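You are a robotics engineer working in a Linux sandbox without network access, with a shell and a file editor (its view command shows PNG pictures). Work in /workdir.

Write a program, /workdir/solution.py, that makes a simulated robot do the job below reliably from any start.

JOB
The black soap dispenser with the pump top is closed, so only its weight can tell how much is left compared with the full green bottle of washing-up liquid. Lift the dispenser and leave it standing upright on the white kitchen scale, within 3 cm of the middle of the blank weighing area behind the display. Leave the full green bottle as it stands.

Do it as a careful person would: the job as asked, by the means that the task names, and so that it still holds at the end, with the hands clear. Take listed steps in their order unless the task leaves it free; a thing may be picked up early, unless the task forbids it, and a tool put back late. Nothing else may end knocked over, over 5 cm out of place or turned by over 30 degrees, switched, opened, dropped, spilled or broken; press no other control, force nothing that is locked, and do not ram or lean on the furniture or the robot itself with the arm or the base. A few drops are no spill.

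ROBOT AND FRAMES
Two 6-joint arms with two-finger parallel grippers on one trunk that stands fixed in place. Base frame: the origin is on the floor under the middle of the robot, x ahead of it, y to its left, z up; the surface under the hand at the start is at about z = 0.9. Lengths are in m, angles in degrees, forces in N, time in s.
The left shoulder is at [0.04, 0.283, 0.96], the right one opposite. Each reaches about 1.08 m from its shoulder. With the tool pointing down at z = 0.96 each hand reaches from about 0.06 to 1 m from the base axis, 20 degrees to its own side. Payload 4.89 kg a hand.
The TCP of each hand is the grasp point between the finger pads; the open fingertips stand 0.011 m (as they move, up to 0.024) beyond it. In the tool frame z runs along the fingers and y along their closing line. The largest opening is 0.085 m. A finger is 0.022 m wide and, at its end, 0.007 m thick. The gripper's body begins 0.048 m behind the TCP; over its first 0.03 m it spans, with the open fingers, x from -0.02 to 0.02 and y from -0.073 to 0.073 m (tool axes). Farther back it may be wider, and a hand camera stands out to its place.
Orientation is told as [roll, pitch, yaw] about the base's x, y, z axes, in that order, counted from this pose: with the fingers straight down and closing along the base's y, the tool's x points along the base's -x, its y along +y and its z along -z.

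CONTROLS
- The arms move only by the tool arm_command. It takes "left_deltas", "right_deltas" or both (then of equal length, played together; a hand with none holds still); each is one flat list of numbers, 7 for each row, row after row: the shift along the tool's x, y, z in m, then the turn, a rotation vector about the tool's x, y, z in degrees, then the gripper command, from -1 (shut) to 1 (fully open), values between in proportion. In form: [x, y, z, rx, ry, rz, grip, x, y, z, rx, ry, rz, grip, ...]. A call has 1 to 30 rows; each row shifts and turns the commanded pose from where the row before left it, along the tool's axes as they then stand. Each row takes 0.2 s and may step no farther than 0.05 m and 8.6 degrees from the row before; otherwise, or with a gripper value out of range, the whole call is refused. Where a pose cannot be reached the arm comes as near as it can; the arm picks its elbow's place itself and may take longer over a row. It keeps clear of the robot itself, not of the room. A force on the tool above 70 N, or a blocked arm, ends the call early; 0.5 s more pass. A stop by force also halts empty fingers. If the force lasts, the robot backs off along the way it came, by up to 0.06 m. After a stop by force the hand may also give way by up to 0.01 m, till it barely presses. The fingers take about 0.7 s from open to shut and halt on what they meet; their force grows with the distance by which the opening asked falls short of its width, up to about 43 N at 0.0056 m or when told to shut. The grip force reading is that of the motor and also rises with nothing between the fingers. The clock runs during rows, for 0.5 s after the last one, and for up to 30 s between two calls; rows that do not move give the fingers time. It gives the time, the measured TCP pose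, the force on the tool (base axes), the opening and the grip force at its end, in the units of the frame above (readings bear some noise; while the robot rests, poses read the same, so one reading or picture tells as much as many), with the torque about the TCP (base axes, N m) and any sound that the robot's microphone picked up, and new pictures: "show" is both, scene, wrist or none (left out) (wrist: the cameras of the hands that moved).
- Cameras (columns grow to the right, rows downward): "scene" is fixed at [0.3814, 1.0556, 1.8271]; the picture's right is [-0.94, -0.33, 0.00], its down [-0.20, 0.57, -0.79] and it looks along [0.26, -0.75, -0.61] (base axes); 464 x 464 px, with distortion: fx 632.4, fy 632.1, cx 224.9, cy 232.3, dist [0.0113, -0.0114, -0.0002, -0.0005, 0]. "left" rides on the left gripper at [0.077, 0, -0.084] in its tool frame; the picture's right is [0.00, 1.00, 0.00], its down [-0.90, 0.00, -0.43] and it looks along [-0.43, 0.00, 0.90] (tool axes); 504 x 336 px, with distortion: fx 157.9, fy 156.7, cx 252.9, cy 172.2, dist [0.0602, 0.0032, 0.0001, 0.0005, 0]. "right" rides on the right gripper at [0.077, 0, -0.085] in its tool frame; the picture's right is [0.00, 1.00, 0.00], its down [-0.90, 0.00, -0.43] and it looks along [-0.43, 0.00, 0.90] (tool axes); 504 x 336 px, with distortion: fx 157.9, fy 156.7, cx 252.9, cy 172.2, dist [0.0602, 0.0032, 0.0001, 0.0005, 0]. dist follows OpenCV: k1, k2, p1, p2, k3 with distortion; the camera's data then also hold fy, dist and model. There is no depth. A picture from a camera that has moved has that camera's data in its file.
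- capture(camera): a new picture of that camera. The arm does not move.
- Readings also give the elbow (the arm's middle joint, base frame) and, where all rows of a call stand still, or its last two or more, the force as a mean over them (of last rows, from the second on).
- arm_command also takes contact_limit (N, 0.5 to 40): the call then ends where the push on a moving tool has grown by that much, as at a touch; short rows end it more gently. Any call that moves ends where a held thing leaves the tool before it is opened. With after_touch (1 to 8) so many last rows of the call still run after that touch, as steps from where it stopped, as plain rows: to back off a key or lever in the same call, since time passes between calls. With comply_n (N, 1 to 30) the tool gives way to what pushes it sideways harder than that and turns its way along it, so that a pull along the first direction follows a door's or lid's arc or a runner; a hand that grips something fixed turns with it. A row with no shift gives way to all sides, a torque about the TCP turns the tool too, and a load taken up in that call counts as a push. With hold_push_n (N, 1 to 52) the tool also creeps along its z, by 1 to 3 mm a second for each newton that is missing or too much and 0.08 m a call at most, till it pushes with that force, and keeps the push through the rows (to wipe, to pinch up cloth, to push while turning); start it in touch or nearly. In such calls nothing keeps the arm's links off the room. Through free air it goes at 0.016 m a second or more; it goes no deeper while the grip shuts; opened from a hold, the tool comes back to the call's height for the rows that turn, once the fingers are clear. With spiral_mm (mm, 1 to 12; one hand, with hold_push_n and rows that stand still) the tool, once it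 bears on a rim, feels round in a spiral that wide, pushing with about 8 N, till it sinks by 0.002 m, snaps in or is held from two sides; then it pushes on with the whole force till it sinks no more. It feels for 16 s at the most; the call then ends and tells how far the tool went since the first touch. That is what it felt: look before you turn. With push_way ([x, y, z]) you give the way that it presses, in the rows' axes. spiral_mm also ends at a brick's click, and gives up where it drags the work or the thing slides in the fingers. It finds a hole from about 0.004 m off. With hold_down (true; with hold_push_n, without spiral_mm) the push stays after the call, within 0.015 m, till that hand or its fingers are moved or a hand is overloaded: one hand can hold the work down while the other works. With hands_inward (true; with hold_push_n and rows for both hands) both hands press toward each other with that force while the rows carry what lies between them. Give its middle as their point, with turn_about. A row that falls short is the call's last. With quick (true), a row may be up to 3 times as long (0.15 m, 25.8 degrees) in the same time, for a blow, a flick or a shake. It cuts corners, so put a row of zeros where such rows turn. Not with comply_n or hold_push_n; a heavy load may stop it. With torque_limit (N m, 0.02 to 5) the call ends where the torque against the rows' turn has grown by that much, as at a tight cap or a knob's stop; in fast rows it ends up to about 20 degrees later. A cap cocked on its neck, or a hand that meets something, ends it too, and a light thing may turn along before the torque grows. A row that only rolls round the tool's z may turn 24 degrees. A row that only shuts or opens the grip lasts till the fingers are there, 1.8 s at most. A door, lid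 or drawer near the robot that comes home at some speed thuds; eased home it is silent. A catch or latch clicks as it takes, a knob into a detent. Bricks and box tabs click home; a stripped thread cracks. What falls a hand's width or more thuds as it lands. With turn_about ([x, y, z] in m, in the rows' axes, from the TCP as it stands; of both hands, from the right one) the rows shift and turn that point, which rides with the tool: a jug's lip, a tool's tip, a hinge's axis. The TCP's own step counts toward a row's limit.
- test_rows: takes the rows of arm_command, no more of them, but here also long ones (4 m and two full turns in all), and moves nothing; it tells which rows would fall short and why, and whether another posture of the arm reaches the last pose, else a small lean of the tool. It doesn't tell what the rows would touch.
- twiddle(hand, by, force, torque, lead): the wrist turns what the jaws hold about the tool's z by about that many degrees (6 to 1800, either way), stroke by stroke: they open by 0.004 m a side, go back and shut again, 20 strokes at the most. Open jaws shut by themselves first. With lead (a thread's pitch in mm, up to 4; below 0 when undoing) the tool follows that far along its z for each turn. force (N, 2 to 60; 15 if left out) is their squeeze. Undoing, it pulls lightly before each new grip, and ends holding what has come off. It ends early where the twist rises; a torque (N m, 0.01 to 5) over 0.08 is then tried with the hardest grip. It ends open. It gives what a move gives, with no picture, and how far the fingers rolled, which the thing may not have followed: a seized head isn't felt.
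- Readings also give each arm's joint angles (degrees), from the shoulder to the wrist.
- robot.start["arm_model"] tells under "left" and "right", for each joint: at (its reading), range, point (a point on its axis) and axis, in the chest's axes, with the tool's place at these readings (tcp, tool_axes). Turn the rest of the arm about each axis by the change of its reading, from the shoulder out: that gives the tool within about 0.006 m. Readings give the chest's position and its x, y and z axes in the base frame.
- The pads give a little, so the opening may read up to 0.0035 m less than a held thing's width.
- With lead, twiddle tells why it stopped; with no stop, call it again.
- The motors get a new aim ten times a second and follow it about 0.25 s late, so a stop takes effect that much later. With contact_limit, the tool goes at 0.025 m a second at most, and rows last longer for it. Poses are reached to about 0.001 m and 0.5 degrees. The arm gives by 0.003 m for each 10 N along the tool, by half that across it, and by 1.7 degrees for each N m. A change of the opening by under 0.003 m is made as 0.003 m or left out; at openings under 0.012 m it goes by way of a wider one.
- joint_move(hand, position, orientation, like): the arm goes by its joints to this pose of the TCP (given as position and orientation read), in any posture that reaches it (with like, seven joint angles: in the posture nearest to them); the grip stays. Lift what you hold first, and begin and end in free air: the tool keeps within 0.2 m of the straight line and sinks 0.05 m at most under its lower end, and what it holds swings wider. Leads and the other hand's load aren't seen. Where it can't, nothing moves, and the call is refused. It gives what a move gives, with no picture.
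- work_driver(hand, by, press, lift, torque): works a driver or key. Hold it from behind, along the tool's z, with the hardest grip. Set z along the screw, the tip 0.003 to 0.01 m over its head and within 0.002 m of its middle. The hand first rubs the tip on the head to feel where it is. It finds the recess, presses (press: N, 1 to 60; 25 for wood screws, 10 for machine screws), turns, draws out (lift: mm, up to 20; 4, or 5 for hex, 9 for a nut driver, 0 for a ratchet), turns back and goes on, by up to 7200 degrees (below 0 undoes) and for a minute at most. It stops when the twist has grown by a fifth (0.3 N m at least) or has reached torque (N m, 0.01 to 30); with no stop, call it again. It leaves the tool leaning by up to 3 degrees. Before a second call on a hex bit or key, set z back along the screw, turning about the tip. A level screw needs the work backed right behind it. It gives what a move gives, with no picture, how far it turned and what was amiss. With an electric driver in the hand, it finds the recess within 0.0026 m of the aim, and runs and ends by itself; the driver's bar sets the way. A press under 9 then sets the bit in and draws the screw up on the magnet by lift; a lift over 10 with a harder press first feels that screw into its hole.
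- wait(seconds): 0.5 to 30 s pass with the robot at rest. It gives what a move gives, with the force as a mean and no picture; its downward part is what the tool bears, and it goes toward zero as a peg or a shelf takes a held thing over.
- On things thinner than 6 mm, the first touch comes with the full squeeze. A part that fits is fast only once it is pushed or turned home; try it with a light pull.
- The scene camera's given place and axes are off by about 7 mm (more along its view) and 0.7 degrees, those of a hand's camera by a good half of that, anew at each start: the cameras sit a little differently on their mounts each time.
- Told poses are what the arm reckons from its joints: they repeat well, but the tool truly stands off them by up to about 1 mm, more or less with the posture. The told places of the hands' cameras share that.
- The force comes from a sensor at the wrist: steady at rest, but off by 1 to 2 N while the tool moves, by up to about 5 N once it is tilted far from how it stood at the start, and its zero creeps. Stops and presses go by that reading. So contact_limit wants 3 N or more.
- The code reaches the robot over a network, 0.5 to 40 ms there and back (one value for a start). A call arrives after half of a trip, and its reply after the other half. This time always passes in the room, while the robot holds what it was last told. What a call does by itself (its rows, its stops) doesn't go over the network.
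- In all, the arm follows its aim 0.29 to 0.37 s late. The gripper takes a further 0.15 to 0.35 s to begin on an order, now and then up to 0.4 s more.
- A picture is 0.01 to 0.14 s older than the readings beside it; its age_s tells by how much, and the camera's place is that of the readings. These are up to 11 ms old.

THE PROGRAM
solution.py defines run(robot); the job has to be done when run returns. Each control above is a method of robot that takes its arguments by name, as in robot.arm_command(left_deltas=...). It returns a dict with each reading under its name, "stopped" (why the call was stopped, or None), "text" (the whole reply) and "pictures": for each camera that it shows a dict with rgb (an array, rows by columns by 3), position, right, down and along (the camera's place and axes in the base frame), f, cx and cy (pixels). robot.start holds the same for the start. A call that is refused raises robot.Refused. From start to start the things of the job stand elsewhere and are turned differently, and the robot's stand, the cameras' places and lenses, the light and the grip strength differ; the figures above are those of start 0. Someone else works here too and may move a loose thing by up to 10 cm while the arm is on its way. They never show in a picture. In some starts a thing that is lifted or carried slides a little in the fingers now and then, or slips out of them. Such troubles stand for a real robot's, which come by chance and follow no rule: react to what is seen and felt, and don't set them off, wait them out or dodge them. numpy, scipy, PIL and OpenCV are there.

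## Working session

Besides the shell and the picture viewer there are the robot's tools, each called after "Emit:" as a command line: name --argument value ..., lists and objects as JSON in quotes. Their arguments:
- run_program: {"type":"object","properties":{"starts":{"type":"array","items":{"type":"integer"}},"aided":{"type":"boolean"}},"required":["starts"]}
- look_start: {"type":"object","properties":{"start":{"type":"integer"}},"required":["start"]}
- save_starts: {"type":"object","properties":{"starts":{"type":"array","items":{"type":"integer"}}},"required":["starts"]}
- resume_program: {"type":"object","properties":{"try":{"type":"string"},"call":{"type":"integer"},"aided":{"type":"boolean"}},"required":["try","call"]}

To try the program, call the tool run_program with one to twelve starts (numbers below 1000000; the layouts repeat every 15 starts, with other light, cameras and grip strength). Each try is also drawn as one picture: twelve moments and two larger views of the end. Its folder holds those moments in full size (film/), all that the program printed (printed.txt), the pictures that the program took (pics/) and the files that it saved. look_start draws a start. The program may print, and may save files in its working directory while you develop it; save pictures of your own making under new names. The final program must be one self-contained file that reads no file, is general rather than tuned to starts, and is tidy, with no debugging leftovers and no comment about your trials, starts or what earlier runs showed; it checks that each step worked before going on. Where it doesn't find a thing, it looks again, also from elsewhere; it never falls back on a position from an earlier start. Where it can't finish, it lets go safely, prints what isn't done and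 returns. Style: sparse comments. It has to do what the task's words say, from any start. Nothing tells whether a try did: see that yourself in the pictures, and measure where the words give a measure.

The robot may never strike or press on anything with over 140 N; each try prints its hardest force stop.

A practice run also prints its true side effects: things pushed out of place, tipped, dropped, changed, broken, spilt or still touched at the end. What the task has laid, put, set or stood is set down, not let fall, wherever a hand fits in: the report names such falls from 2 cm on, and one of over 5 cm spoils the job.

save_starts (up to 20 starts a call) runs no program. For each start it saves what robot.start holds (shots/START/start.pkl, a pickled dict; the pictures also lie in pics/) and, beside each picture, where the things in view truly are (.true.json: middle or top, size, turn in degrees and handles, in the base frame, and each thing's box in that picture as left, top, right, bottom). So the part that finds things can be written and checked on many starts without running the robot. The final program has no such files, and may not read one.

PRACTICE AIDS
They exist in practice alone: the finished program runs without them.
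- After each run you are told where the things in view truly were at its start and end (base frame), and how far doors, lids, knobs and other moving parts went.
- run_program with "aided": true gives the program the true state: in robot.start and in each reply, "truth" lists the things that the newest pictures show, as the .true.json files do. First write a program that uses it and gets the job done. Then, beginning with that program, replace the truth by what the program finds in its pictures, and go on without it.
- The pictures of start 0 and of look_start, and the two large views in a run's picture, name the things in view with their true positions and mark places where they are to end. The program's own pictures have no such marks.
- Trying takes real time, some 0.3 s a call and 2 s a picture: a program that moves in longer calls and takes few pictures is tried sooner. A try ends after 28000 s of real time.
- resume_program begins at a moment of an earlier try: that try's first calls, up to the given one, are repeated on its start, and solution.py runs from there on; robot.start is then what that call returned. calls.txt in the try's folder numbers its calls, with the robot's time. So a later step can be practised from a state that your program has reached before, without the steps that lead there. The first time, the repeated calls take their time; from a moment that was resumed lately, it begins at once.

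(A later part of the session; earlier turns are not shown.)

```bash
cd /workdir; sed -n 480,950p dev/main.py
```

```text
                sides.append((apart(centres, foot) - radius, z - COUNTER - height))
        sides = np.array(sides)
        gaps = np.linalg.norm(np.maximum(sides, 0), axis=1) + np.minimum(sides.max(1), 0) - radii
        return (np.maximum(0, 1 - gaps.min((0, 2)) / 0.015) ** 2).mean()

    def spots(self, view, lying, near=None, within=0.2):
        """The spots in this view that look most like the dispenser."""
        height = LYING_HEIGHT if lying else GRIP_HEIGHT
        rows = []
        for ground in (COUNTER, SCALE_TOP):
            points = view.places(ground + height, 3 if lying else 2)
            keep = (self.ground(points) == ground) & (self.off_wall(points) > 0.01)
            points = points[keep if near is None else keep & (apart(points, near) < within)]
            rows += [np.c_[points, np.tile([heading, lying * LYING_TILT], (len(points), 1))]
                     for heading in (range(0, 360, 10) if lying else [0])]
        rows = np.vstack(rows)
        if not len(rows):
            return []
        likely = np.argsort(-in_batches(lambda part: shade_score(view, part), rows))
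        rows = rows[likely[:30000 if lying else 8000]]
        return peaks(rows, in_batches(lambda part: dispenser_score(view, part), rows), 4)

    def likely_spots(self, views, lying):
        """The spots that several views speak for, the likeliest first."""
        around = grid(span(0.024, 0.003), span(0.024, 0.003), (0,), (0,), (0,))
        spots = np.array([spot for view in views for spot in self.spots(view, lying)]).reshape(-1, 5)
        support = np.array([sum(max(0, dispenser_score(view, spot + around).max() - 0.3) for view in views)
                            for spot in spots])
        return peaks(spots, np.where(support > 0.35, support, -np.inf), 2, gap=0.06)


class Rig:
    """The robot's hands and cameras. A pose is a position and the tool's axes as columns."""

    def __init__(self, robot):
        self.robot = robot
        self.readings = dict(robot.start)
        self.grips = {"left": 1.0, "right": 1.0}
        self.mounts = {"left": np.zeros(3), "right": np.zeros(3)}

    def call(self, control, **arguments):
        """Runs a control and tells why it was stopped, or None."""
        try:
            self.readings.update(getattr(self.robot, control)(**arguments))
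        except self.robot.Refused as refusal:
            raise Trouble(f"{control} was refused: {refusal}") from refusal
        return self.readings["stopped"]

    def pose(self, hand="right"):
        turn = Rotation.from_euler("xyz", self.readings[hand + "_orientation"], degrees=True)
        return np.array(self.readings[hand + "_position"]), turn.as_matrix() @ FINGERS_DOWN

    def way(self):
        return flat(bearing(self.pose()[1][:, 2]))

    def opening(self):
        return self.readings["right_opening"]

    def view(self, camera):
        self.call("capture", camera=camera)
        picture = self.readings["pictures"][camera]
        if camera == "scene":
            return View(picture)
        return View(picture, self.pose(camera), self.readings[camera + "_opening"], self.mounts[camera])

    def rows(self, start, end, hand, step):
        shift = (end[0] - start[0]) @ start[1]
        turn = Rotation.from_matrix(start[1].T @ end[1]).as_rotvec(degrees=True)
        count = int(max(np.linalg.norm(shift), np.linalg.norm(turn) / 200) / step) + 1
        return np.array([[*shift @ turned(turn, i / count) / count, *turn / count, self.grips[hand]]
                         for i in range(count)])

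    def reaches(self, poses):
        rows = [self.rows(start, end, "right", 1.0) for start, end in zip([self.pose(), *poses], poses)]
        self.call("test_rows", right_deltas=np.vstack(rows).ravel().tolist())
        return "every row is in reach" in self.readings["text"]

    def move(self, position, axes=None, hand="right", step=0.04, **options):
        """Moves in a straight line, `step` a row, and tells why it was stopped, or None."""
        start = self.pose(hand)
        rows = self.rows(start, (position, start[1] if axes is None else axes), hand, step)
        for first in range(0, len(rows), 30):
            deltas = {hand + "_deltas": rows[first:first + 30].ravel().tolist()}
            stopped = self.call("arm_command", **deltas, **options)
            if stopped:
                return stopped
        return None

    def go(self, position, axes=None, hand="right", **options):
        stopped = self.move(position, axes, hand, **options)
        if stopped or np.linalg.norm(self.pose(hand)[0] - position) > 0.006:
            raise Trouble(f"the {hand} hand did not arrive: {stopped or 'out of reach'}")

    def swing(self, position, axes, like):
        angles = Rotation.from_matrix(axes @ FINGERS_DOWN).as_euler("xyz", degrees=True)
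        stopped = self.call("joint_move", hand="right", position=position.tolist(),
                            orientation=angles.tolist(), like=like)
        if stopped:
            raise Trouble(f"the right arm did not change its posture: {stopped}")

    def grip(self, value):
        self.grips["right"] = value
        self.call("arm_command", right_deltas=[0.0] * 6 + [value])


class Job:
    def __init__(self, robot):
        self.rig = Rig(robot)
        self.counter = Counter()
        self.scale_from_left = None
        self.spot = None
        self.hold = None

    def survey(self):
        rig, counter = self.rig, self.counter
        for position, yaw in LEFT_POSTS:
            rig.go(np.array(position), turned(UP, yaw) @ leaning(25), "left")
            self.scale_from_left = find_scale(rig.view("left"))
            if self.scale_from_left is not None:
                break
        else:
            raise Trouble("the scale was not found")

        self.turn_level()
        self.calibrate()
        views = [rig.view(camera) for camera in CAMERAS]
        counter.wall = find_wall(views[0])
        counter.bottle = find_bottle(views)

        x, y, _ = rough = self.scale_from_left
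        rig.go(np.array([x - 0.1, min(y - 0.08, 0.05), FLIGHT_HEIGHT + 0.02]), side_grip(flat(30), 50))
        counter.scale = rough + scale_change(rig.view("right"), rough, 0)

    def turn_level(self):
        self.rig.go(STATION + 0.05 * UP, FINGERS_DOWN, step=0.03)
        self.rig.swing(STATION, side_grip(flat(0), 20), LEVEL_POSTURE)

    def turn_steep(self):
        self.rise()
        self.rig.go(STATION, side_grip(flat(0), 20))
        self.rig.swing(STATION + 0.05 * UP, FINGERS_DOWN, STEEP_POSTURE)

    def calibrate(self):
        """Finds how the right camera sits, turning the finger pads to the light if need be."""
        best = 0.45
        shift = np.zeros(3)
        for heading, pitch in ((0, 20), (0, 5), (25, 10), (-20, 10)):
            self.rig.go(STATION, side_grip(flat(heading), pitch))
            found, value = mount_error(self.rig.view("right"))
            if value > best:
                shift, best = found, value
            if best > 0.65:
                break
        self.rig.mounts["right"] = shift

    def watch_scale(self):
        change = scale_change(self.rig.view("left"), self.scale_from_left, 0.15)
        self.scale_from_left = self.scale_from_left + change
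        self.counter.scale = self.counter.scale + change

    def rise(self):
        position = self.rig.pose()[0]
        if position[2] < FLIGHT_HEIGHT - 0.01:
            self.rig.go(np.r_[position[:2], FLIGHT_HEIGHT], side_grip(self.rig.way(), 25))

    @staticmethod
    def viewing_pose(spot, way):
        back = np.clip(spot[0] - 0.46, 0.12, 0.2)
        return spot[:3] - back * way + 0.06 * UP, side_grip(way, 10)

    def plan(self, point, grips=((0, 4), (0.01, 6))):
        """The roomiest approach in reach to a standing dispenser: its way, rise and pitch."""
        easiest = bearing(point[:2] - RIGHT_BASE) - 25
        options = []
        for offset, (rise, pitch) in itertools.product(range(-40, 21, 10), grips):
            way = flat(easiest + offset)
            poses = [self.viewing_pose(point, way)]
            poses += [(point[:3] + rise * UP - back * way, side_grip(way, pitch))
                      for back in (0.08, 0.05, 0.025, 0)]
            crowding = self.counter.crowding([hand_balls(pose) for pose in poses])
            options.append((crowding + 0.004 * abs(offset) + 10 * rise, poses, (way, rise, pitch)))
        return self.cheapest(options)

    def cheapest(self, options):
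        """Of (cost, poses, choice) options, the cheapest choice whose poses are in reach."""
        for cost, poses, choice in sorted(options, key=lambda option: option[0]):
            if cost < 2 and self.rig.reaches(poses):
                return choice
        raise Trouble("there is no free way in reach")

    def look(self, near, within, needed, lying=False):
        """The dispenser's spot as the right camera sees it near a place, or None."""
        view = self.rig.view("right")
        found = [sharpen(view, spot) for spot in self.counter.spots(view, lying, near, within)]
        spot, value = max(found, key=lambda pair: pair[1], default=(None, 0))
        return spot if value >= needed else None

    def look_at_rest(self, near, needed=SURE, lying=False):
        """As `look`, once two looks agree."""
        last = self.look(near, 0.22, needed, lying)
        for _ in range(8):
            self.rig.call("wait", seconds=0.5)
            spot = self.look(near, 0.22, needed, lying)
            if spot is None and last is None:
                break
            if spot is not None and last is not None and apart(spot, last) < 0.005:
                return spot
            last = spot
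        return None

    def search(self):
        for place, heading in SEARCH_POSTS:
            self.rise()
            self.rig.go(np.r_[place, FLIGHT_HEIGHT], side_grip(flat(heading), 20))
            views = [self.rig.view(camera) for camera in CAMERAS]
            for rough in self.counter.likely_spots(views, False):
                self.rise()
                position, axes = self.viewing_pose(rough, self.plan(rough)[0])
                self.rig.go(np.r_[position[:2], FLIGHT_HEIGHT], side_grip(flat(bearing(axes[:, 2])), 25))
                self.rig.go(position, axes)
                spot = self.look_at_rest(rough)
                if spot is not None:
                    return spot
        return None

    def grasp(self):
        rig, counter = self.rig, self.counter
        counter.cruet = find_cruet(rig.view("right"), self.spot, counter.cruet)
        way, rise, pitch = self.plan(self.spot)
        axes = side_grip(way, pitch)
        rig.go(*self.viewing_pose(self.spot, way))
        for back, above, options in ((0.1, 0.02, {}), (0.05, 0, {}), (0.002, 0, {"contact_limit": 5})):
            rig.go(self.spot[:3] + (rise + above) * UP - back * way, axes, step=0.02, **options)
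            spot = self.look(self.spot, 0.03, STILL_THERE + 0.06)
            if spot is None or np.any(np.abs((spot - self.spot)[:3] @ axes) > [1, 0.006, 0.016]):
                raise Trouble("the dispenser is not where it was")
            self.spot = spot
        rig.grip(-1)
        self.hold = np.array([-rise, 0, 0.003, pitch, 0])
        self.check_hold()

    def check_hold(self):
        """Updates the hold, and objects if the dispenser has slid far or left the fingers."""
        view = self.rig.view("right")
        hold, value = find_hold(view, self.hold)
        if self.rig.opening() < 0.05:
            self.hold = None
            raise Trouble("the dispenser is not in the hand")
        if value < STILL_THERE:
            raise Trouble("the dispenser does not show in the hand as it should")
        self.hold, self.spot = hold, held_spots(view.tool, hold)
        if hold[0] < -0.016 or not -8 < hold[3] < 16:
            raise Trouble("the dispenser has slid in the fingers")

    def foot(self):
        return foot_and_axis(held_spots(self.rig.pose(), self.hold))[0]

    def pose_holding(self, foot, way):
        """The pose in which the held dispenser is upright with its foot there."""
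        axes = turned(way, -self.hold[4]) @ side_grip(way, max(4, self.hold[3]))
        return foot - foot_and_axis(held_spots((np.zeros(3), axes), self.hold))[0], axes

    def carry(self):
        """Takes the dispenser to over the pan, low and in short stretches, checking the hold."""
        rig, counter = self.rig, self.counter
        self.watch_scale()
        counter.bottle = find_bottle([rig.view("left"), rig.view("scene")])
        heading = bearing(self.plan(counter.pan() + GRIP_HEIGHT * UP, [(0, 4)])[0])
        for _ in range(30):
            foot, pan = self.foot(), counter.pan()
            left = apart(foot, pan)
            share = 1 / np.ceil(left / 0.045 + 1e-6)
            goal = foot + share * (pan - foot)
            goal[2] = (SCALE_TOP if counter.off_scale(goal) < 0.06 else COUNTER) + CLEARANCE
            if foot[2] < goal[2] - 0.008:
                goal[:2], share = foot[:2], 0
            elif left < 0.006:
                self.watch_scale()
                if apart(counter.pan(), pan) < 0.006:
                    return
                continue
            now = bearing(rig.way())
            rig.go(*self.pose_holding(goal, flat(now + share * (heading - now))), step=0.015)
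            self.check_hold()
        raise Trouble("the dispenser did not get to the scale")

    def set_down(self, place):
        rig = self.rig
        if apart(self.foot(), place) > 0.008:
            for over in (self.foot(), place):
                rig.move(*self.pose_holding(np.r_[over[:2], SCALE_TOP + 0.01], rig.way()), step=0.01)
        position, axes = self.pose_holding(place + 0.007 * UP, rig.way())
        rig.move(position, axes, step=0.01)
        if not rig.move(position - 0.015 * UP, step=0.0015, contact_limit=4):
            print("The dispenser was not felt to touch down.")
        self.spot, self.hold = np.r_[place + GRIP_HEIGHT * UP, 0, 0], None

    def let_go(self):
        """Sets down what is held, opens the hand and draws it back to where it can look."""
        rig = self.rig
        if self.hold is not None:
            self.set_down(self.counter.flat_place(self.foot()))
        if rig.grips["right"] < 1:
            rig.grip(1)
        position, way = rig.pose()[0], rig.way()
        if self.spot is not None and position[2] < FLIGHT_HEIGHT - 0.01:
            ahead = (self.spot[:3] - position) @ way
            if ahead < 0.075:
                rig.move(position - (0.08 - ahead) * way + 0.003 * UP, step=0.02)
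            rig.move(*self.viewing_pose(np.r_[(position + ahead * way)[:2], self.spot[2]], way))

    def scan(self, posts):
        """Looks from above for the dispenser lying on its side."""
        for post in posts:
            for needed in (STILL_THERE, SURE):
                x, y = min(post[0] - 0.08, 0.82), max(post[1], -0.17)
                self.rig.go(np.array([x, y, FLIGHT_HEIGHT - 0.02]), leaning(15))
                post = self.look_at_rest(post, needed, lying=True)
                if post is None:
                    break
            else:
                return post
        return None

    @staticmethod
    def lying_poses(spot, height, end, roll, pitch):
        """The poses on the way down to a grip at that height of the lying dispenser."""
        foot, axis = foot_and_axis(spot)
        down = unit(axis[2] * axis - UP)
        axes = side_grip(turned(axis, roll) @ down, end * pitch, end * axis)
        return [(foot + height * axis - back * axes[:, 2], axes) for back in (0.19, 0.09, 0.04, 0.02, 0)]

    def plan_lying(self, spot):
        """A grip from above, its opening, and whether it will do to stand the dispenser up."""
        options = []
        for (height, opening, pitches), end, roll in itertools.product(
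                ((GRIP_HEIGHT, FULL_OPENING, (5, 12, -15, -30, 30)), (COLLAR_HEIGHT, 0.048, (0, -12, 15, 30))),
                (1, -1), range(-48, 49, 12)):
            for pitch in pitches:
                poses = self.lying_poses(spot, height, end, roll, pitch)
                position, way = poses[-1][0], poses[-1][1][:, 2]
                wrist = position - 0.242 * way + 0.1 * way[2] * flat(0)
                fit = height == GRIP_HEIGHT and end == 1 and 0 < pitch < 15
                cost = (self.counter.crowding([hand_balls(pose, opening) for pose in poses])
                        + 0.003 * (abs(roll) + abs(pitch)) + 0.6 * (not fit))
                # Tall things stand along the wall, and the forearm ends beside the wrist.
                if self.counter.off_wall(wrist) > 0.235:
                    options.append((cost, poses, ((height, end, roll, pitch), opening, fit)))
        return self.cheapest(options)

    def draw_out(self, spot, opening):
        """Draws the lying dispenser toward the open, and turns its pump from the wall."""
        position, axes = self.rig.pose()
        foot, axis = foot_and_axis(spot)
        body = np.c_[foot + np.outer((0.02, 0.075, 0.15), axis) + 0.01 * UP, (0.03, 0.037, 0.02)]
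        balls = np.r_[body, hand_balls((position, axes), opening)]
        turn = np.copysign(40, axis[1]) * (axis[0] > 0.75)
        options = []
        for heading, length in itertools.product(range(75, 256, 15), (0.02, 0.06, 0.11)):
            shift = length * flat(heading) + 0.005 * UP
            stages = [np.c_[position + share * shift + (balls[:, :3] - position) @ turned(UP, share * turn).T,
                            balls[:, 3]] for share in (0.3, 0.65, 1)]
            end = position + shift
            cost = self.counter.crowding(stages) + 4 * apart(end, OPEN_PLACE)
            options.append((cost - 1, [(end, turned(UP, turn) @ axes)], shift))
        shift = self.cheapest(options)
        self.rig.go(position + 0.005 * UP, step=0.005)
        self.rig.move(position + shift, turned(UP, turn) @ axes, step=0.01, contact_limit=10)

    def take_lying(self, spot):
        """Lifts the lying dispenser and tells its hold; where no grip will do, shifts it instead."""
        rig = self.rig
        self.counter.cruet = find_cruet(rig.view("right"), spot, self.counter.cruet)
        grip, opening, fit = self.plan_lying(spot)
        rig.grip(2 * opening / FULL_OPENING - 1)
        above, near, *_ = self.lying_poses(spot, *grip)
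        try:
            rig.go(*above, step=0.03)
            rig.go(*near, contact_limit=6)
            spot = self.look(spot, 0.03, STILL_THERE, lying=True)
            if spot is None:
                raise Trouble("the lying dispenser is not where it was")
            for pose in self.lying_poses(spot, *grip)[2::2]:
                rig.go(*pose, step=0.01, contact_limit=6)
            rig.grip(-1)
            if rig.opening() < (0.06 if fit else 0.004):
                raise Trouble("the fingers missed the lying dispenser")
            if fit:
                rig.go(np.r_[rig.pose()[0][:2], FLIGHT_HEIGHT + 0.03], step=0.01)
                return np.array([0, 0, 0.003, grip[3], 0])
            self.draw_out(spot, opening)
        except Trouble as trouble:
            print(f"Looking again: {trouble}.")
        position, axes = rig.pose()
        if rig.grips["right"] == -1:
            rig.move(np.r_[position[:2], COUNTER + LYING_HEIGHT], step=0.004, contact_limit=4)
            rig.grip(2 * opening / FULL_OPENING - 1)
        position = rig.pose()[0]
        rig.go(position + (FLIGHT_HEIGHT - position[2]) / axes[2, 2] * axes[:, 2], step=0.02)
        rig.grip(1)
        return None

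    def stand_up(self, posts):
        """Finds the dispenser on its side and brings it upright over the pan, in the hand."""
        self.turn_steep()
        hold = None
        try:
            for _ in range(6):
                spot = self.scan(posts)
                if spot is None:
                    raise Lost("the dispenser was not found")
                hold = self.take_lying(spot)
                if hold is not None:
                    break
                posts = [self.rig.pose()[0], spot, *SCAN_POSTS]
            else:
                raise Lost("it lies on its side and could not be taken up")
        finally:
            self.turn_level()
        self.hold = hold
        self.check_hold()
        self.rig.go(*self.pose_holding(self.counter.pan() + 0.12 * UP, flat(10)), step=0.015)

    def is_done(self):
        self.watch_scale()
        return apart(self.spot, self.counter.pan()) < TOLERANCE

    def attempt(self):
        """Looks where the dispenser is; tells whether it stands on the pan, else takes it there."""
        last = [] if self.spot is None else [self.spot]
        if last:
            self.spot = self.look_at_rest(self.spot)
        if self.spot is None:
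            self.spot = self.search()
        if self.spot is None:
            self.stand_up(last + SCAN_POSTS)
        elif self.is_done():
            return True
        else:
            self.grasp()
        self.carry()
        self.set_down(self.counter.pan())
        return False

    def work(self):
        self.survey()
        for _ in range(ATTEMPTS):
            try:
                if self.attempt():
                    return
            except Trouble as trouble:
                print(f"Looking again: {trouble}.")
            self.let_go()
        raise Lost("no attempt left it there")


def run(robot):
    job = Job(robot)
    try:
        job.work()
        print("The dispenser stands on the middle of the scale's weighing area.")
    except (Trouble, Lost) as trouble:
        print(f"Not done: the dispenser is not known to stand on the scale; {trouble}.")
    try:
        job.let_go()
        job.rise()
    except Trouble as trouble:
        print(f"The right hand could not be drawn back: {trouble}.")
```

```bash
cd /workdir; cat dev/wrap.py dev/knock.py dev/summ2.py dev/sheet.py; for s in 2 10; do echo == $s; ls runs/011_start$s; head -c 3500 runs/011_start$s/say.txt; done
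```

```text
# ---- development logging ----
import pickle, time
np.set_printoptions(precision=4, suppress=True, linewidth=200)
_run = run
_LOG = []; _T = {}; _OUT = None; _TAG = ['']
def _say(*a): print(*a, file=_OUT, flush=True)
def _truth():
    d = _T.get('soap dispenser')
    return (np.array(d['centre']), d['tilt']) if d else (np.full(3, np.nan), np.nan)
class _Proxy:
    def __init__(s, robot):
        s._r = robot; s.start = robot.start; s.Refused = robot.Refused; s.last = dict(robot.start); s.note(robot.start, 'start')
    def note(s, r, name):
        for t in (r.get('truth') or []): _T[t['name']] = t
        s.last.update(r)
        if r.get('pictures'): _LOG.append((_TAG[0], {k: v for k, v in s.last.items() if k != 'arm_model'}, dict(_T)))
    def __getattr__(s, name):
        def f(**kw):
            if 'HOOK' in globals(): HOOK(s, name, kw)
            r = getattr(s._r, name)(**kw); s.note(r, name)
            if name in ('arm_command', 'joint_move') and 'left_deltas' not in kw:
                _say('  ', name[:5], r['time_s'], r['right_position'], 'F', r['right_wrist_force'], 'op', r['right_opening'], [round(x) for x in r['right_joint angles']], r['stopped'] or '', [l for l in r['text'].split('\n') if 'sound' in l or 'heard' in l] or '')
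            if name == 'test_rows' and 'every row' not in r['text']: _say('   test', r['text'][:110])
            return r
        return f
def _trace(name, after=None):
    old = getattr(Job, name)
    def f(self, *a, **k):
        before = _TAG[0]; _TAG[0] = name
        if after is None: _say(name)
        try: r = old(self, *a, **k)
        except Trouble as t:
            if after: after(self, None, a)
            if not hasattr(t, 'said'): _say('TROUBLE', name, t); t.said = 1
            raise
        finally: _TAG[0] = before
        if after: after(self, r, a)
        return r
    setattr(Job, name, f)
def _err(spot):
    f, a = foot_and_axis(spot); c, tilt = _truth()
    return f'err {((f + 0.061 * a - c) * 1e3).round()} true {c} tilt {tilt}'
_V = []
_sh = sharpen
def sharpen(view, spot):
    r = _sh(view, spot); _V.append(round(r[1], 2)); return r
_fh = find_hold
def find_hold(*a):
    r = _fh(*a); _V.append(round(r[1], 2)); return r
def _a_look(j, r, a):
    _say('LOOK', None if r is None else (r, _err(r)), sorted(_V)[::-1], '' if r is not None else _truth()); _V.clear()
def _a_hold(j, r, a):
    _say('HOLD', None if j.hold is None else (j.hold * [1e3, 1e3, 1e3, 1, 1]).round(), _err(j.spot), _V); _V.clear()
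_trace('look', _a_look); _trace('check_hold', _a_hold)
_trace('plan', lambda j, r, a: _say('PLAN', a[0][:3], r and (round(bearing(r[0])), r[1:]), 'cruet', j.counter.cruet))
_trace('watch_scale', lambda j, r, a: _say('SCALE', j.counter.scale, _T.get('kitchen scale', {}).get('centre')))
_trace('calibrate', lambda j, r, a: _say('MOUNT', j.rig.mounts['right']))
for _n in ('survey', 'search', 'grasp', 'carry', 'set_down', 'let_go', 'scan', 'take_lying', 'draw_out', 'stand_up'): _trace(_n)
_trace('plan_lying', lambda j, r, a: _say('PLANL', a[0], r, 'cruet', j.counter.cruet, _T.get('oil cruet', {}).get('centre')))
def run(robot):
    global _OUT
    _OUT = open('say.txt', 'w')
    try:
        p = _Proxy(robot)
        if 'PRELUDE' in globals(): PRELUDE(p); p.start = dict(p.last); _say('PRELUDE done', _truth())
        _run(p)
    finally: pickle.dump(_LOG, open('log.pkl', 'wb'))


def PRELUDE(p):
    rig = Rig(p); home = rig.pose()
    rng = np.random.default_rng(int(p.start['pictures']['scene']['f'] * 1000))
    rig.go(np.array([0.6, -0.12, 1.15]), leaning(30)); rig.grip(-1); rig.view('right')
    d = _truth()[0]; wall = _T['water filter lever']['centre'][0] + 0.12 if 'water filter lever' in _T else 0.98
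    while True:
        a = rng.uniform(0, 360); u = flat(a); s = d - 0.05 * u
        if s[0] < wall - 0.03 and d[0] + 0.13 * u[0] < wall and not (u[1] < -0.4 and d[0] + 0.15 * u[0] > wall - 0.2): break
    _say('KNOCK', round(a))
    rig.go(np.r_[s[:2], 1.15]); rig.move(np.r_[s[:2], 1.045], contact_limit=4)
    rig.move(np.r_[(d + 0.06 * u)[:2], 1.045], step=0.02)
    rig.move(np.r_[rig.pose()[0][:2], 1.15]); rig.grip(1); rig.view('right'); rig.go(*home); rig.call('wait', seconds=3); rig.view('scene')
import pickle,sys,glob,numpy as np,re
for run in sorted(glob.glob(f'/workdir/runs/{sys.argv[1]}*'),key=lambda r:int(r.split('start')[1])):
    log=pickle.load(open(run+'/log.pkl','rb')); T=log[-1][2]; d=T['soap dispenser']
    e=(np.array(d['centre'])-T['kitchen scale pan']['top']-[0,0,0.061])*1e3
    ev=[]; prev=None; held=False
    for tag,r,T in log:
        c=np.array(T['soap dispenser']['centre']) if 'soap dispenser' in T else None
        if tag in('check_hold',): held=True
        if c is not None and prev is not None and not held and np.linalg.norm(c-prev)>0.004: ev.append(f"mv{((c-prev)[:2]*1e3).round()}t{T['soap dispenser']['tilt']}@{np.linalg.norm((prev-r['right_position'])[:2]):.2f}")
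        prev=c
    say=open(run+'/say.txt').read().split('\n')
    tr=[l[8:70] for l in say if l.startswith('TROUBLE')]
    looks=[float(re.search(r"\) \[([\d.]+)",l).group(1)) for l in say if l.startswith('LOOK (')]
    holds=[(float(l.split('[')[-1].strip(']').split(',')[-1]),float(l.split('[')[1].split()[0])) for l in say if l.startswith('HOLD [')]
    t=[l.split()[1] for l in say if l.startswith('   arm')][-1]
    print(run.split('/')[-1][4:],'err',e.round(),'tilt',d['tilt'],'t',t,'look',min(looks,default=0),'hold',np.min(holds,axis=0) if holds else None,*ev,tr or '')
import pickle,sys,cv2,numpy as np
run,cam=sys.argv[1],sys.argv[2]
tags=sys.argv[3].split(',') if len(sys.argv)>3 and sys.argv[3] else None
cols=int(sys.argv[4]) if len(sys.argv)>4 else 3
log=pickle.load(open(run+'/log.pkl','rb')); ims=[]
for tag,r,T in log:
    if cam in (r.get('pictures') or {}) and (tags is None or tag in tags):
        im=(255*(r['pictures'][cam]['rgb']/255.)**0.8).astype(np.uint8).copy(); cv2.putText(im,tag,(5,15),0,0.5,(255,255,0),1); ims.append(im)
while len(ims)%cols: ims.append(ims[0]*0)
cv2.imwrite('/workdir/dev/v.png',np.vstack([np.hstack(ims[i:i+cols]) for i in range(0,len(ims),cols)])[:,:,::-1])
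== 2
calls.txt
film
film.png
log.pkl
pics
printed.txt
say.txt
solution.py
   arm_c 1.5 [0.5994, -0.1205, 1.1507] F [-0.7, -1.9, -1.1] op 0.0852 [20, 3, 0, 97, 129, 100, 18]  
   arm_c 3.4 [0.5994, -0.1205, 1.1505] F [0.0, -1.7, -1.2] op 0.0 [20, 3, 0, 98, 129, 100, 18]  
KNOCK 202
   arm_c 5.9 [0.7297, -0.0251, 1.1499] F [0.5, -1.2, -1.1] op 0.0 [24, 26, 0, 69, 122, 102, 21]  
   arm_c 11.6 [0.7295, -0.0245, 1.0441] F [0.5, -1.7, -0.2] op 0.0 [24, 28, 0, 80, 137, 102, 21]  
   arm_c 13.4 [0.6272, -0.0661, 1.0453] F [0.5, -2.0, -1.2] op 0.0 [25, 15, 0, 100, 142, 102, 22]  
   arm_c 14.6 [0.6274, -0.0662, 1.1507] F [0.8, -1.6, -1.5] op 0.0 [25, 11, 0, 89, 127, 102, 22]  
   arm_c 16.4 [0.6274, -0.0661, 1.1509] F [0.7, -1.4, -1.4] op 0.0852 [25, 11, 0, 89, 127, 102, 22]  
   arm_c 18.1 [0.4644, -0.0967, 1.1591] F [0.9, -0.3, 0.3] op 0.0852 [24, 1, 0, 87, 88, 90, 24]  
PRELUDE done (array([ 0.721, -0.182,  0.936]), 83)
survey
   arm_c 24.5 [0.4789, -0.1198, 1.1702] F [-0.8, 0.3, -0.1] op 0.0852 [20, 1, 0, 85, 86, 90, 21]  
   joint 29.5 [0.4802, -0.1202, 1.1206] F [1.9, -3.2, -1.3] op 0.0852 [35, -1, 0, 105, -11, -123, 13]  
   arm_c 30.3 [0.48, -0.12, 1.1196] F [1.6, -3.4, -1.3] op 0.0852 [35, -2, 0, 105, -11, -122, 14]  
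MOUNT [ 0.0066 -0.0014 -0.0015]
   arm_c 32.9 [0.4707, 0.0506, 1.1394] F [1.5, -3.2, -2.1] op 0.0852 [39, 20, 0, 65, -55, -96, 7]  
search
   arm_c 34.9 [0.4801, -0.12, 1.1195] F [1.3, -3.3, -2.2] op 0.0852 [35, -2, 0, 105, -10, -122, 13]  
   arm_c 37.9 [0.6402, -0.0413, 1.1204] F [0.0, -3.5, -0.5] op 0.0852 [36, 27, 0, 70, -20, -132, 19]  
   arm_c 40.6 [0.6202, -0.1794, 1.1194] F [2.3, -3.8, -2.6] op 0.0852 [8, 2, 0, 101, -7, -83, -3]  
   arm_c 43.9 [0.4611, -0.0, 1.1212] F [0.0, -2.9, 0.1] op 0.0852 [55, 34, 0, 65, -56, -157, 64]  
stand_up
   arm_c 46.5 [0.4788, -0.1199, 1.1203] F [1.3, -3.1, -2.0] op 0.0852 [36, -1, 0, 105, -10, -123, 13]  
   joint 51.5 [0.4798, -0.1205, 1.1701] F [-0.6, 0.0, -0.4] op 0.0852 [20, 1, 0, 85, 86, 90, 20]  
scan
   arm_c 53.9 [0.8007, -0.1213, 1.1012] F [-0.4, -0.9, 0.1] op 0.0852 [13, 35, 0, 55, 104, 94, 13]  
LOOK (array([ 0.9543, -0.2328,  0.937 , 63.3333, 83.    ]), 'err [230. -57.   0.] true [ 0.721 -0.182  0.936] tilt 83') [0.48, 0.47, 0.46, 0.42] 
LOOK (array([ 0.9525, -0.2338,  0.937 , 64.3333, 83.    ]), 'err [228. -58.   0.] true [ 0.721 -0.182  0.936] tilt 83') [0.51, 0.47, 0.47, 0.42] 
   arm_c 59.4 [0.8201, -0.1694, 1.1003] F [-0.3, -0.5, -0.4] op 0.0852 [9, 34, 0, 56, 105, 93, 9]  
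LOOK None [0.47, 0.47, 0.45, 0.4] (array([ 0.721, -0.182,  0.936]), 83)
LOOK None [0.5, 0.48, 0.46, 0.39] (array([ 0.721, -0.182,  0.936]), 83)
   arm_c 65.2 [0.6194, -0.1209, 1.0986] F [0.5, -1.1, -0.3] op 0.0852 [18, 11, 0, 90, 115, 95, 17]  
LOOK (array([  0.7193,  -0.1904,   0.937 , 250.3333,  83.    ]), 'err [ 1. -2.  0.] true [ 0.721 -0.182  0.936] tilt 83') [0.58, 0.46, 0.38, 0.37] 
LOOK (array([  0.7161,  -0.1892,   0.937 , 239.    ,  83.    ]), 'err [-1. -1.  0.] true [ 0.721 -0.182  0.936] tilt 83') [0.63, 0.5, 0.42, 0.41] 
   arm_c 70.7 [0.6364, -0.1696, 1.0998] F [-0.3, -0.4, -0.4] op 0.0852 [12, 10, 0, 90, 115, 93, 12]  
LOOK (array([  0.7166,  -0.1891,   0.937 , 243.3333,  83.    ]), 'err [-1. -1.  0.] true [ 0.721 -0.182  0.936] tilt 83') [0.66, 0.46, 0.45, 0.41] 
LOOK (array([  0.7164,  -0.188 ,   0.937 , 243.6667,  83.    ]), 'err [-1.  0.  0.] true [ 0.721 -0.182  0.936] tilt 83') [0.68, 0.45, 0.41, 0.39] 
take_lying
PLANL [  0.7164  -0.188    0.937  243.6667  83.    ] ((0.068, 1, 0, 5), 0.085, True) cruet [ 0.8559 -0.1583  0.9   ] [0.865, -0.157, == 10
calls.txt
film
film.png
log.pkl
pics
printed.txt
say.txt
solution.py
   arm_c 1.7 [0.5996, -0.1199, 1.1499] F [-1.7, 0.0, 1.5] op 0.0853 [20, 3, 0, 97, 129, 100, 18]  
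   arm_c 3.3 [0.5996, -0.1199, 1.15] F [-1.6, -0.1, 1.3] op 0.0 [20, 3, 0, 97, 129, 100, 18]  
KNOCK 154
   arm_c 5.5 [0.8629, -0.0929, 1.1505] F [-1.9, 0.2, 1.3] op 0.0 [15, 39, 0, 48, 116, 98, 14]  
   arm_c 10.5 [0.8637, -0.0928, 1.049] F [-1.6, -0.7, 2.3] op 0.0 [15, 40, 0, 61, 130, 98, 14] stopped in row 3 (right hand): the force on the tool changed by as much as was asked; the commanded pose now lies on the row's line, as far along as the tool got 
   arm_c 12.3 [0.7635, -0.0447, 1.0446] F [-1.7, -0.7, 0.8] op 0.0 [22, 31, 0, 77, 136, 100, 19]  
   arm_c 13.6 [0.7639, -0.0444, 1.1504] F [-1.3, -0.5, 0.9] op 0.0 [22, 28, 0, 65, 121, 100, 19]  
   arm_c 15.4 [0.7639, -0.0444, 1.1505] F [-1.6, -0.5, 0.8] op 0.0848 [22, 28, 0, 65, 121, 100, 19]  
   arm_c 18.0 [0.4417, -0.1756, 1.2311] F [0.2, -0.1, 0.2] op 0.0848 [16, -7, 0, 84, 77, 90, 15]  
PRELUDE done (array([0.773, 0.004, 0.936]), 83)
survey
   arm_c 25.0 [0.4802, -0.12, 1.1704] F [0.4, -0.3, -0.3] op 0.0848 [21, 1, 0, 85, 86, 90, 20]  
   joint 30.0 [0.4806, -0.1198, 1.1199] F [-3.2, -1.2, 2.4] op 0.0848 [35, -1, 0, 105, -10, -123, 14]  
   arm_c 30.9 [0.48, -0.1207, 1.1197] F [-3.1, -0.5, 2.1] op 0.0848 [35, -1, 0, 105, -10, -123, 14]  
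MOUNT [-0.001   0.0008  0.0036]
   arm_c 33.4 [0.5325, 0.0505, 1.1395] F [-1.4, -1.3, 2.9] op 0.0848 [34, 27, 0, 56, -58, -93, 3]  
search
   arm_c 35.4 [0.4802, -0.1203, 1.1195] F [-3.6, -0.6, 2.5] op 0.0848 [35, -2, 0, 105, -10, -122, 13]  
   arm_c 38.3 [0.6406, -0.0396, 1.1197] F [-3.5, -1.4, 1.3] op 0.0848 [36, 27, 0, 70, -21, -132, 20]  
PLAN [ 0.8794 -0.1743  0.968 ] (-8, (0, 4)) cruet None
   arm_c 40.9 [0.6815, -0.1453, 1.1208] F [-3.1, -0.9, 2.5] op 0.0848 [22, 20, 0, 77, -21, -117, 14]  
   arm_c 42.1 [0.6815, -0.1458, 1.0286] F [-3.3, -1.9, 2.2] op 0.0848 [23, 21, 0, 98, 17, -121, 6]  
LOOK None [0.45, 0.42, 0.29, 0.29] (array([0.773, 0.004, 0.936]), 83)
LOOK None [0.41, 0.3, 0.29, 0.26] (array([0.773, 0.004, 0.936]), 83)
   arm_c 45.1 [0.6814, -0.1457, 1.1191] F [-3.2, -1.0, 1.6] op 0.0848 [22, 20, 0, 77, -21, -117, 14]  
   arm_c 46.4 [0.6199, -0.1798, 1.1205] F [-2.8, -1.8, 3.1] op 0.0848 [8, 2, 0, 101, -7, -84, -2]  
   arm_c 49.7 [0.4599, -0.0001, 1.1198] F [-2.8, -0.8, 1.0] op 0.0848 [55, 34, 0, 66, -56, -158, 63]  
PLAN [ 0.8794 -0.1743  0.968 ] (-8, (0, 4)) cruet None
   arm_c 53.0 [0.6816, -0.1454, 1.122] F [-3.4, -0.6, 1.5] op 0.0848 [22, 20, 0, 76, -22, -118, 14]  
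   arm_c 54.2 [0.6819, -0.1455, 1.0272] F [-3.5, -1.5, 2.5] op 0.0848 [23, 21, 0, 98, 18, -121, 6]  
LOOK None [0.45, 0.43, 0.29, 0.28] (array([0.773, 0.004, 0.936]), 83)
LOOK None [0.47, 0.43, 0.29, 0.28] (array([0.773, 0.004, 0.936]), 83)
stand_up
   arm_c 57.2 [0.6815, -0.1451, 1.1199] F [-3.2, -1.1, 1.4] op 0.0848 [22, 20, 0, 77, -22, -117, 14]  
   arm_c 59.1 [0.4807, -0.1209, 1.1194] F [-3.4, -1.1, 2.5] op 0.0848 [35, -2, 0, 105, -10, -122, 13]  
   joint 64.0 [0.48, -0.1204, 1.1696] F [0.1, 0.0, 0.0] op 0.0848 [20, 1, 0, 85, 86, 90, 20]  
scan
   arm_c 66.5 [0.8003, -0.1211, 1.101] F [-0.4, -0.1, 0.5] op 0.0848 [13, 35, 0, 55, 104, 94, 13]  
LOOK (array([  0.7475,   0.0015,   0.937 , 118.6667,  83.    ]), 'err [-22.  -9.   0.] true [0.773 0.004 0.936] tilt 83') [0.57, 0.44, 0.41, 0.4] 
LOOK (array([  0.7478,   0.0028,   0.937 , 119.3333,  83.    ]), 'err [-22.  -7.   0.] true [0.773 0.004 0.936] tilt 83') [0.52, 0.45, 0.41, 0.35] 
   arm_c 72.9 [0.6673, 0.0
```

```bash
cd /workdir; cp dev/main_v1.py solution.py; for s in 2 10 14 3; do echo == $s; awk '/take_lying/{f=1} f' runs/011_start$s/say.txt | cut -c1-230 | head -32; done
```

```text
== 2
take_lying
PLANL [  0.7164  -0.188    0.937  243.6667  83.    ] ((0.068, 1, 0, 5), 0.085, True) cruet [ 0.8559 -0.1583  0.9   ] [0.865, -0.157, 0.977]
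   arm_c 76.6 [0.6363, -0.1692, 1.0995] F [-0.1, -0.5, 0.0] op 0.0852 [12, 10, 0, 90, 115, 93, 12]  
   arm_c 79.5 [0.7187, -0.1824, 1.1275] F [-0.4, 0.6, -0.2] op 0.0852 [9, 28, 0, 56, 84, 92, -54]  
   arm_c 84.1 [0.7178, -0.1847, 1.0272] F [-0.7, 0.4, 0.4] op 0.0852 [9, 29, 0, 70, 98, 92, -54]  
LOOK (array([  0.7168,  -0.1896,   0.937 , 243.3333,  83.    ]), 'err [-1. -1.  0.] true [ 0.721 -0.182  0.936] tilt 83') [0.5, 0.32, 0.25] 
   arm_c 87.1 [0.7172, -0.188, 0.9766] F [-0.4, 0.2, 0.0] op 0.0852 [9, 30, 0, 76, 104, 91, -55]  
   arm_c 89.3 [0.7169, -0.1902, 0.9371] F [-0.3, 0.2, 0.5] op 0.0852 [9, 32, 0, 79, 110, 92, -54]  
   arm_c 91.3 [0.717, -0.1903, 0.9373] F [-0.6, 0.6, 1.1] op 0.0732 [9, 32, 0, 79, 110, 92, -54]  
   arm_c 96.4 [0.7166, -0.1894, 1.1494] F [0.0, 0.5, -4.3] op 0.0732 [9, 28, 0, 53, 80, 92, -54]  
   arm_c 99.2 [0.4795, -0.1207, 1.1706] F [0.1, -0.3, -4.0] op 0.0732 [20, 1, 0, 85, 86, 90, 20]  
TROUBLE stand_up joint_move was refused: it found no way there; nothing moved
let_go
   arm_c 100.4 [0.4802, -0.1202, 1.1708] F [0.0, -0.5, -0.3] op 0.0852 [20, 1, 0, 85, 86, 90, 20]  ['heard: thud']
search
   arm_c 105.4 [0.4809, -0.1222, 1.125] F [2.1, -3.3, -1.7] op 0.0852 [28, -4, 0, 137, 201, 107, 176]  ['heard: crash']
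   arm_c 107.4 [0.4926, -0.1181, 1.1252] F [1.7, -4.5, -2.3] op 0.0852 [28, -2, 0, 135, 203, 108, 175]  
TROUBLE search the right hand did not arrive: out of reach
let_go
search
   arm_c 108.3 [0.4926, -0.1192, 1.1253] F [1.8, -4.2, -2.2] op 0.0852 [28, -2, 0, 135, 202, 108, 175]  
TROUBLE search the right hand did not arrive: out of reach
let_go
search
   arm_c 109.1 [0.4926, -0.1205, 1.1241] F [1.4, -4.1, -1.8] op 0.0852 [28, -1, 0, 135, 204, 108, 175]  
TROUBLE search the right hand did not arrive: out of reach
let_go
search
   arm_c 109.9 [0.4921, -0.1214, 1.1242] F [1.7, -4.3, -2.0] op 0.0852 [28, -1, 0, 136, 204, 108, 175]  
TROUBLE search the right hand did not arrive: out of reach
let_go
search
== 10
take_lying
   test right hand would fall short: row 1 (row 1: joint 3 at its end (1 is at the shoulder); short by 0.012 m and 4.0
PLANL [  0.7703   0.0096   0.937  144.6667  83.    ] ((0.068, 1, 0, 12), 0.085, True) cruet None [0.931, -0.204, 0.977]
   arm_c 78.9 [0.6675, 0.0023, 1.1002] F [-0.4, -0.2, 0.4] op 0.0848 [27, 26, 0, 68, 108, 97, 26]  
   arm_c 81.0 [0.7575, 0.0194, 1.1261] F [0.0, 0.2, 0.7] op 0.0848 [24, 54, 0, 13, 70, 94, 59]  
   arm_c 85.7 [0.7631, 0.0138, 1.0269] F [-0.2, 0.0, 0.5] op 0.0848 [24, 48, 0, 39, 90, 94, 59]  
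LOOK (array([  0.7691,   0.0098,   0.937 , 144.    ,  83.    ]), 'err [2. 2. 0.] true [0.773 0.004 0.936] tilt 83') [0.72, 0.3, 0.23] 
   arm_c 88.8 [0.7664, 0.0116, 0.9762] F [0.3, 0.5, 0.7] op 0.0848 [23, 48, 0, 46, 97, 94, 59]  
   arm_c 91.0 [0.7692, 0.0095, 0.9371] F [0.2, 0.3, 0.7] op 0.0848 [23, 50, 0, 50, 102, 94, 59]  
   arm_c 92.9 [0.769, 0.0094, 0.9374] F [0.1, 0.1, 0.9] op 0.0733 [23, 50, 0, 50, 102, 94, 59]  
   arm_c 95.5 [0.7687, 0.01, 1.0391] F [-0.2, -0.3, 0.1] op 0.0464 [23, 49, 0, 36, 88, 94, 60] stopped in row 11 (right hand): the held thing left the tool; the commanded pose is now the measured one 
   arm_c 101.3 [0.7693, 0.0094, 0.9372] F [-0.3, 0.0, 0.6] op 0.0 [23, 49, 0, 50, 102, 94, 59]  
   arm_c 103.2 [0.7693, 0.0094, 0.9371] F [-0.1, 0.0, 0.5] op 0.0848 [23, 49, 0, 50, 102, 94, 59]  
   arm_c 105.8 [0.7556, 0.0188, 1.1203] F [-0.2, 0.1, 0.1] op 0.0848 [24, 52, 0, 17, 72, 94, 60]  
   arm_c 106.7 [0.7558, 0.0186, 1.1207] F [0.0, 0.0, 0.3] op 0.0848 [24, 52, 0, 17, 72, 94, 60]  
scan
   arm_c 108.5 [0.6759, 0.019, 1.1001] F [-1.0, 0.2, 0.7] op 0.0848 [28, 29, 0, 64, 107, 97, 27]  
LOOK (array([  0.7055,  -0.0963,   0.937 , 175.    ,  83.    ]), 'err [1. 4. 0.] true [ 0.711 -0.101  0.936] tilt 83') [0.77, 0.39, 0.39, 0.37] 
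LOOK (array([  0.7052,  -0.0965,   0.937 , 174.6667,  83.    ]), 'err [1. 4. 0.] true [ 0.711 -0.101  0.936] tilt 83') [0.75, 0.39, 0.38, 0.38] 
   arm_c 114.6 [0.625, -0.097, 1.0997] F [-0.6, 0.2, 0.9] op 0.0848 [20, 13, 0, 86, 114, 95, 19]  
LOOK None [0.54, 0.54, 0.45, 0.41] (array([ 0.711, -0.101,  0.936]), 83)
LOOK None [0.54, 0.52, 0.44, 0.42] (array([ 0.711, -0.101,  0.936]), 83)
   arm_c 120.5 [0.6906, 0.0094, 1.1008] F [-0.9, 0.0, 0.6] op 0.0848 [26, 30, 0, 63, 106, 97, 26]  
LOOK (array([  0.7047,  -0.0964,   0.937 , 174.3333,  83.    ]), 'err [1. 4. 0.] true [ 0.711 -0.101  0.936] tilt 83') [0.76, 0.41, 0.4, 0.35] 
LOOK (array([  0.7068,  -0.1048,   0.937 , 169.    ,  83.    ]), 'err [ 3. -5.  0.] true [ 0.711 -0.101  0.936] tilt 83') [0.6, 0.39, 0.37, 0.36] 
LOOK (array([  0.7041,  -0.1023,   0.937 , 170.3333,  83.    ]), 'err [-0. -2.  0.] true [ 0.711 -0.101  0.936] tilt 83') [0.54, 0.4, 0.37, 0.36] 
   arm_c 128.9 [0.6248, -0.1025, 1.0997] F [0.3, -0.1, 0.7] op 0.0848 [19, 13, 0, 87, 114, 95, 18]  
LOOK None [0.54, 0.51, 0.42, 0.38] (array([ 0.711, -0.101,  0.936]), 83)
LOOK (array([  0.7076,  -0.0991,   0.937 , 172.6667,  83.    ]), 'err [3. 1. 0.] true [ 0.711 -0.101  0.936] tilt 83') [0.57, 0.53, 0.42, 0.39] 
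LOOK (array([  0.7072,  -0.0986,   0.937 , 173.    ,  83.    ]), 'err [3. 2. 0.] true [ 0.711 -0.101  0.936] tilt 83') [0.58, 0.47, 0.43, 0.38] 
take_lying
PLANL [  0.7072  -0.0986   0.937  173.      83.    ] ((0.068, 1, 0, 5), 0.085, True) cruet [ 0.9275 -0.2029  0.9   ] [0.931, -0.204, 0.977]
== 14
take_lying
PLANL [  0.7865  -0.1986   0.937  297.3333  83.    ] ((0.068, 1, 0, 5), 0.085, True) cruet [ 0.9073 -0.2857  0.9   ] [0.916, -0.288, 0.977]
   arm_c 66.1 [0.7071, -0.1693, 1.1] F [0.0, 0.8, -0.5] op 0.0852 [11, 19, 0, 79, 113, 93, 11]  
   arm_c 70.8 [0.7832, -0.1927, 1.1266] F [-0.5, 0.0, 0.2] op 0.0852 [8, 38, 0, 42, 80, 92, -110]  
   arm_c 75.5 [0.7853, -0.1969, 1.027] F [0.0, -0.4, 0.9] op 0.0852 [8, 37, 0, 58, 96, 92, -110]  
LOOK None [0.37, 0.13, 0.01] (array([ 0.787, -0.193,  0.936]), 83)
   arm_c 77.5 [0.7834, -0.1929, 1.1204] F [-0.1, 0.1, -0.2] op 0.0852 [8, 37, 0, 44, 82, 92, -109]  
   arm_c 78.4 [0.7834, -0.1928, 1.1202] F [-0.3, -0.1, -0.2] op 0.0852 [8, 37, 0, 44, 82, 92, -109]  
scan
   arm_c 82.1 [0.7036, -0.1699, 1.1008] F [0.0, 1.0, -0.3] op 0.0852 [11, 18, 0, 80, 112, 93, 11]  
LOOK (array([  0.7867,  -0.199 ,   0.937 , 296.6667,  83.    ]), 'err [-3.  0.  0.] true [ 0.787 -0.193  0.936] tilt 83') [0.63, 0.51, 0.47, 0.46] 
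LOOK (array([  0.7883,  -0.1987,   0.937 , 295.3333,  83.    ]), 'err [-2.  1.  0.] true [ 0.787 -0.193  0.936] tilt 83') [0.63, 0.49, 0.48, 0.46] 
   arm_c 87.3 [0.7086, -0.1702, 1.1001] F [-0.6, 0.9, 0.4] op 0.0852 [11, 19, 0, 79, 113, 93, 10]  
LOOK (array([  0.7878,  -0.199 ,   0.937 , 297.    ,  83.    ]), 'err [-2.  0.  0.] true [ 0.787 -0.193  0.936] tilt 83') [0.61, 0.49, 0.48, 0.45] 
LOOK (array([  0.7881,  -0.1976,   0.937 , 295.    ,  83.    ]), 'err [-2.  2.  0.] true [ 0.787 -0.193  0.936] tilt 83') [0.66, 0.52, 0.52, 0.49] 
take_lying
PLANL [  0.7881  -0.1976   0.937  295.      83.    ] ((0.068, 1, 0, 5), 0.085, True) cruet [ 0.9072 -0.2854  0.9   ] [0.916, -0.288, 0.977]
   arm_c 92.9 [0.7087, -0.1702, 1.1001] F [-0.5, 0.7, 0.3] op 0.0852 [11, 19, 0, 79, 113, 93, 10]  
   arm_c 97.7 [0.785, -0.192, 1.1264] F [-0.1, -0.3, 0.1] op 0.0852 [8, 38, 0, 41, 79, 92, -107]  
   arm_c 102.3 [0.7868, -0.1953, 1.0264] F [0.5, -0.6, 0.1] op 0.0852 [8, 37, 0, 58, 96, 92, -107]  
LOOK None [0.27, 0.17, 0.12, 0.09] (array([ 0.787, -0.193,  0.936]), 83)
   arm_c 104.4 [0.7854, -0.1919, 1.1191] F [0.4, -0.3, -0.2] op 0.0852 [8, 38, 0, 43, 82, 92, -107]  
   arm_c 105.3 [0.7855, -0.1923, 1.1201] F [0.2, -0.3, 0.0] op 0.0852 [8, 38, 0, 43, 81, 92, -107]  
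scan
   arm_c 109.0 [0.705, -0.1696, 1.1] F [0.0, 0.3, 0.1] op 0.0852 [11, 18, 0, 80, 113, 93, 11]  
LOOK (array([  0.8371,  -0.3214,   0.937 , 106.3333,  83.    ]), 'err [  52. -135.    0.] true [ 0.787 -0.193  0.936] tilt 83') [0.53, 0.52, 0.51, 0.48] 
LOOK (array([  0.7869,  -0.1989,   0.937 , 297.3333,  83.    ]), 'err [-3.  0.  0.] true [ 0.787 -0.193  0.936] tilt 83') [0.6, 0.55, 0.52, 0.51] 
LOOK (array([  0.7888,  -0.1985,   0.937 , 295.3333,  83.    ]), 'err [-1.  1.  0.] true [ 0.787 -0.193  0.936] tilt 83') [0.64, 0.53, 0.49, 0.48] 
   arm_c 116.9 [0.7089, -0.17, 1.0999] F [0.1, 0.5, -0.3] op 0.0852 [11, 19, 0, 79, 112, 93, 11]  
LOOK (array([  0.7877,  -0.1987,   0.937 , 296.6667,  83.    ]), 'err [-2.  1.  0.] true [ 0.787 -0.193  0.936] tilt 83') [0.61, 0.51, 0.49, 0.49] 
LOOK (array([  0.7877,  -0.199 ,   0.937 , 296.6667,  83.    ]), 'err [-2.  0.  0.] true [ 0.787 -0.193  0.936] tilt 83') [0.64, 0.5, 0.47, 0.45] 
take_lying
== 3
```

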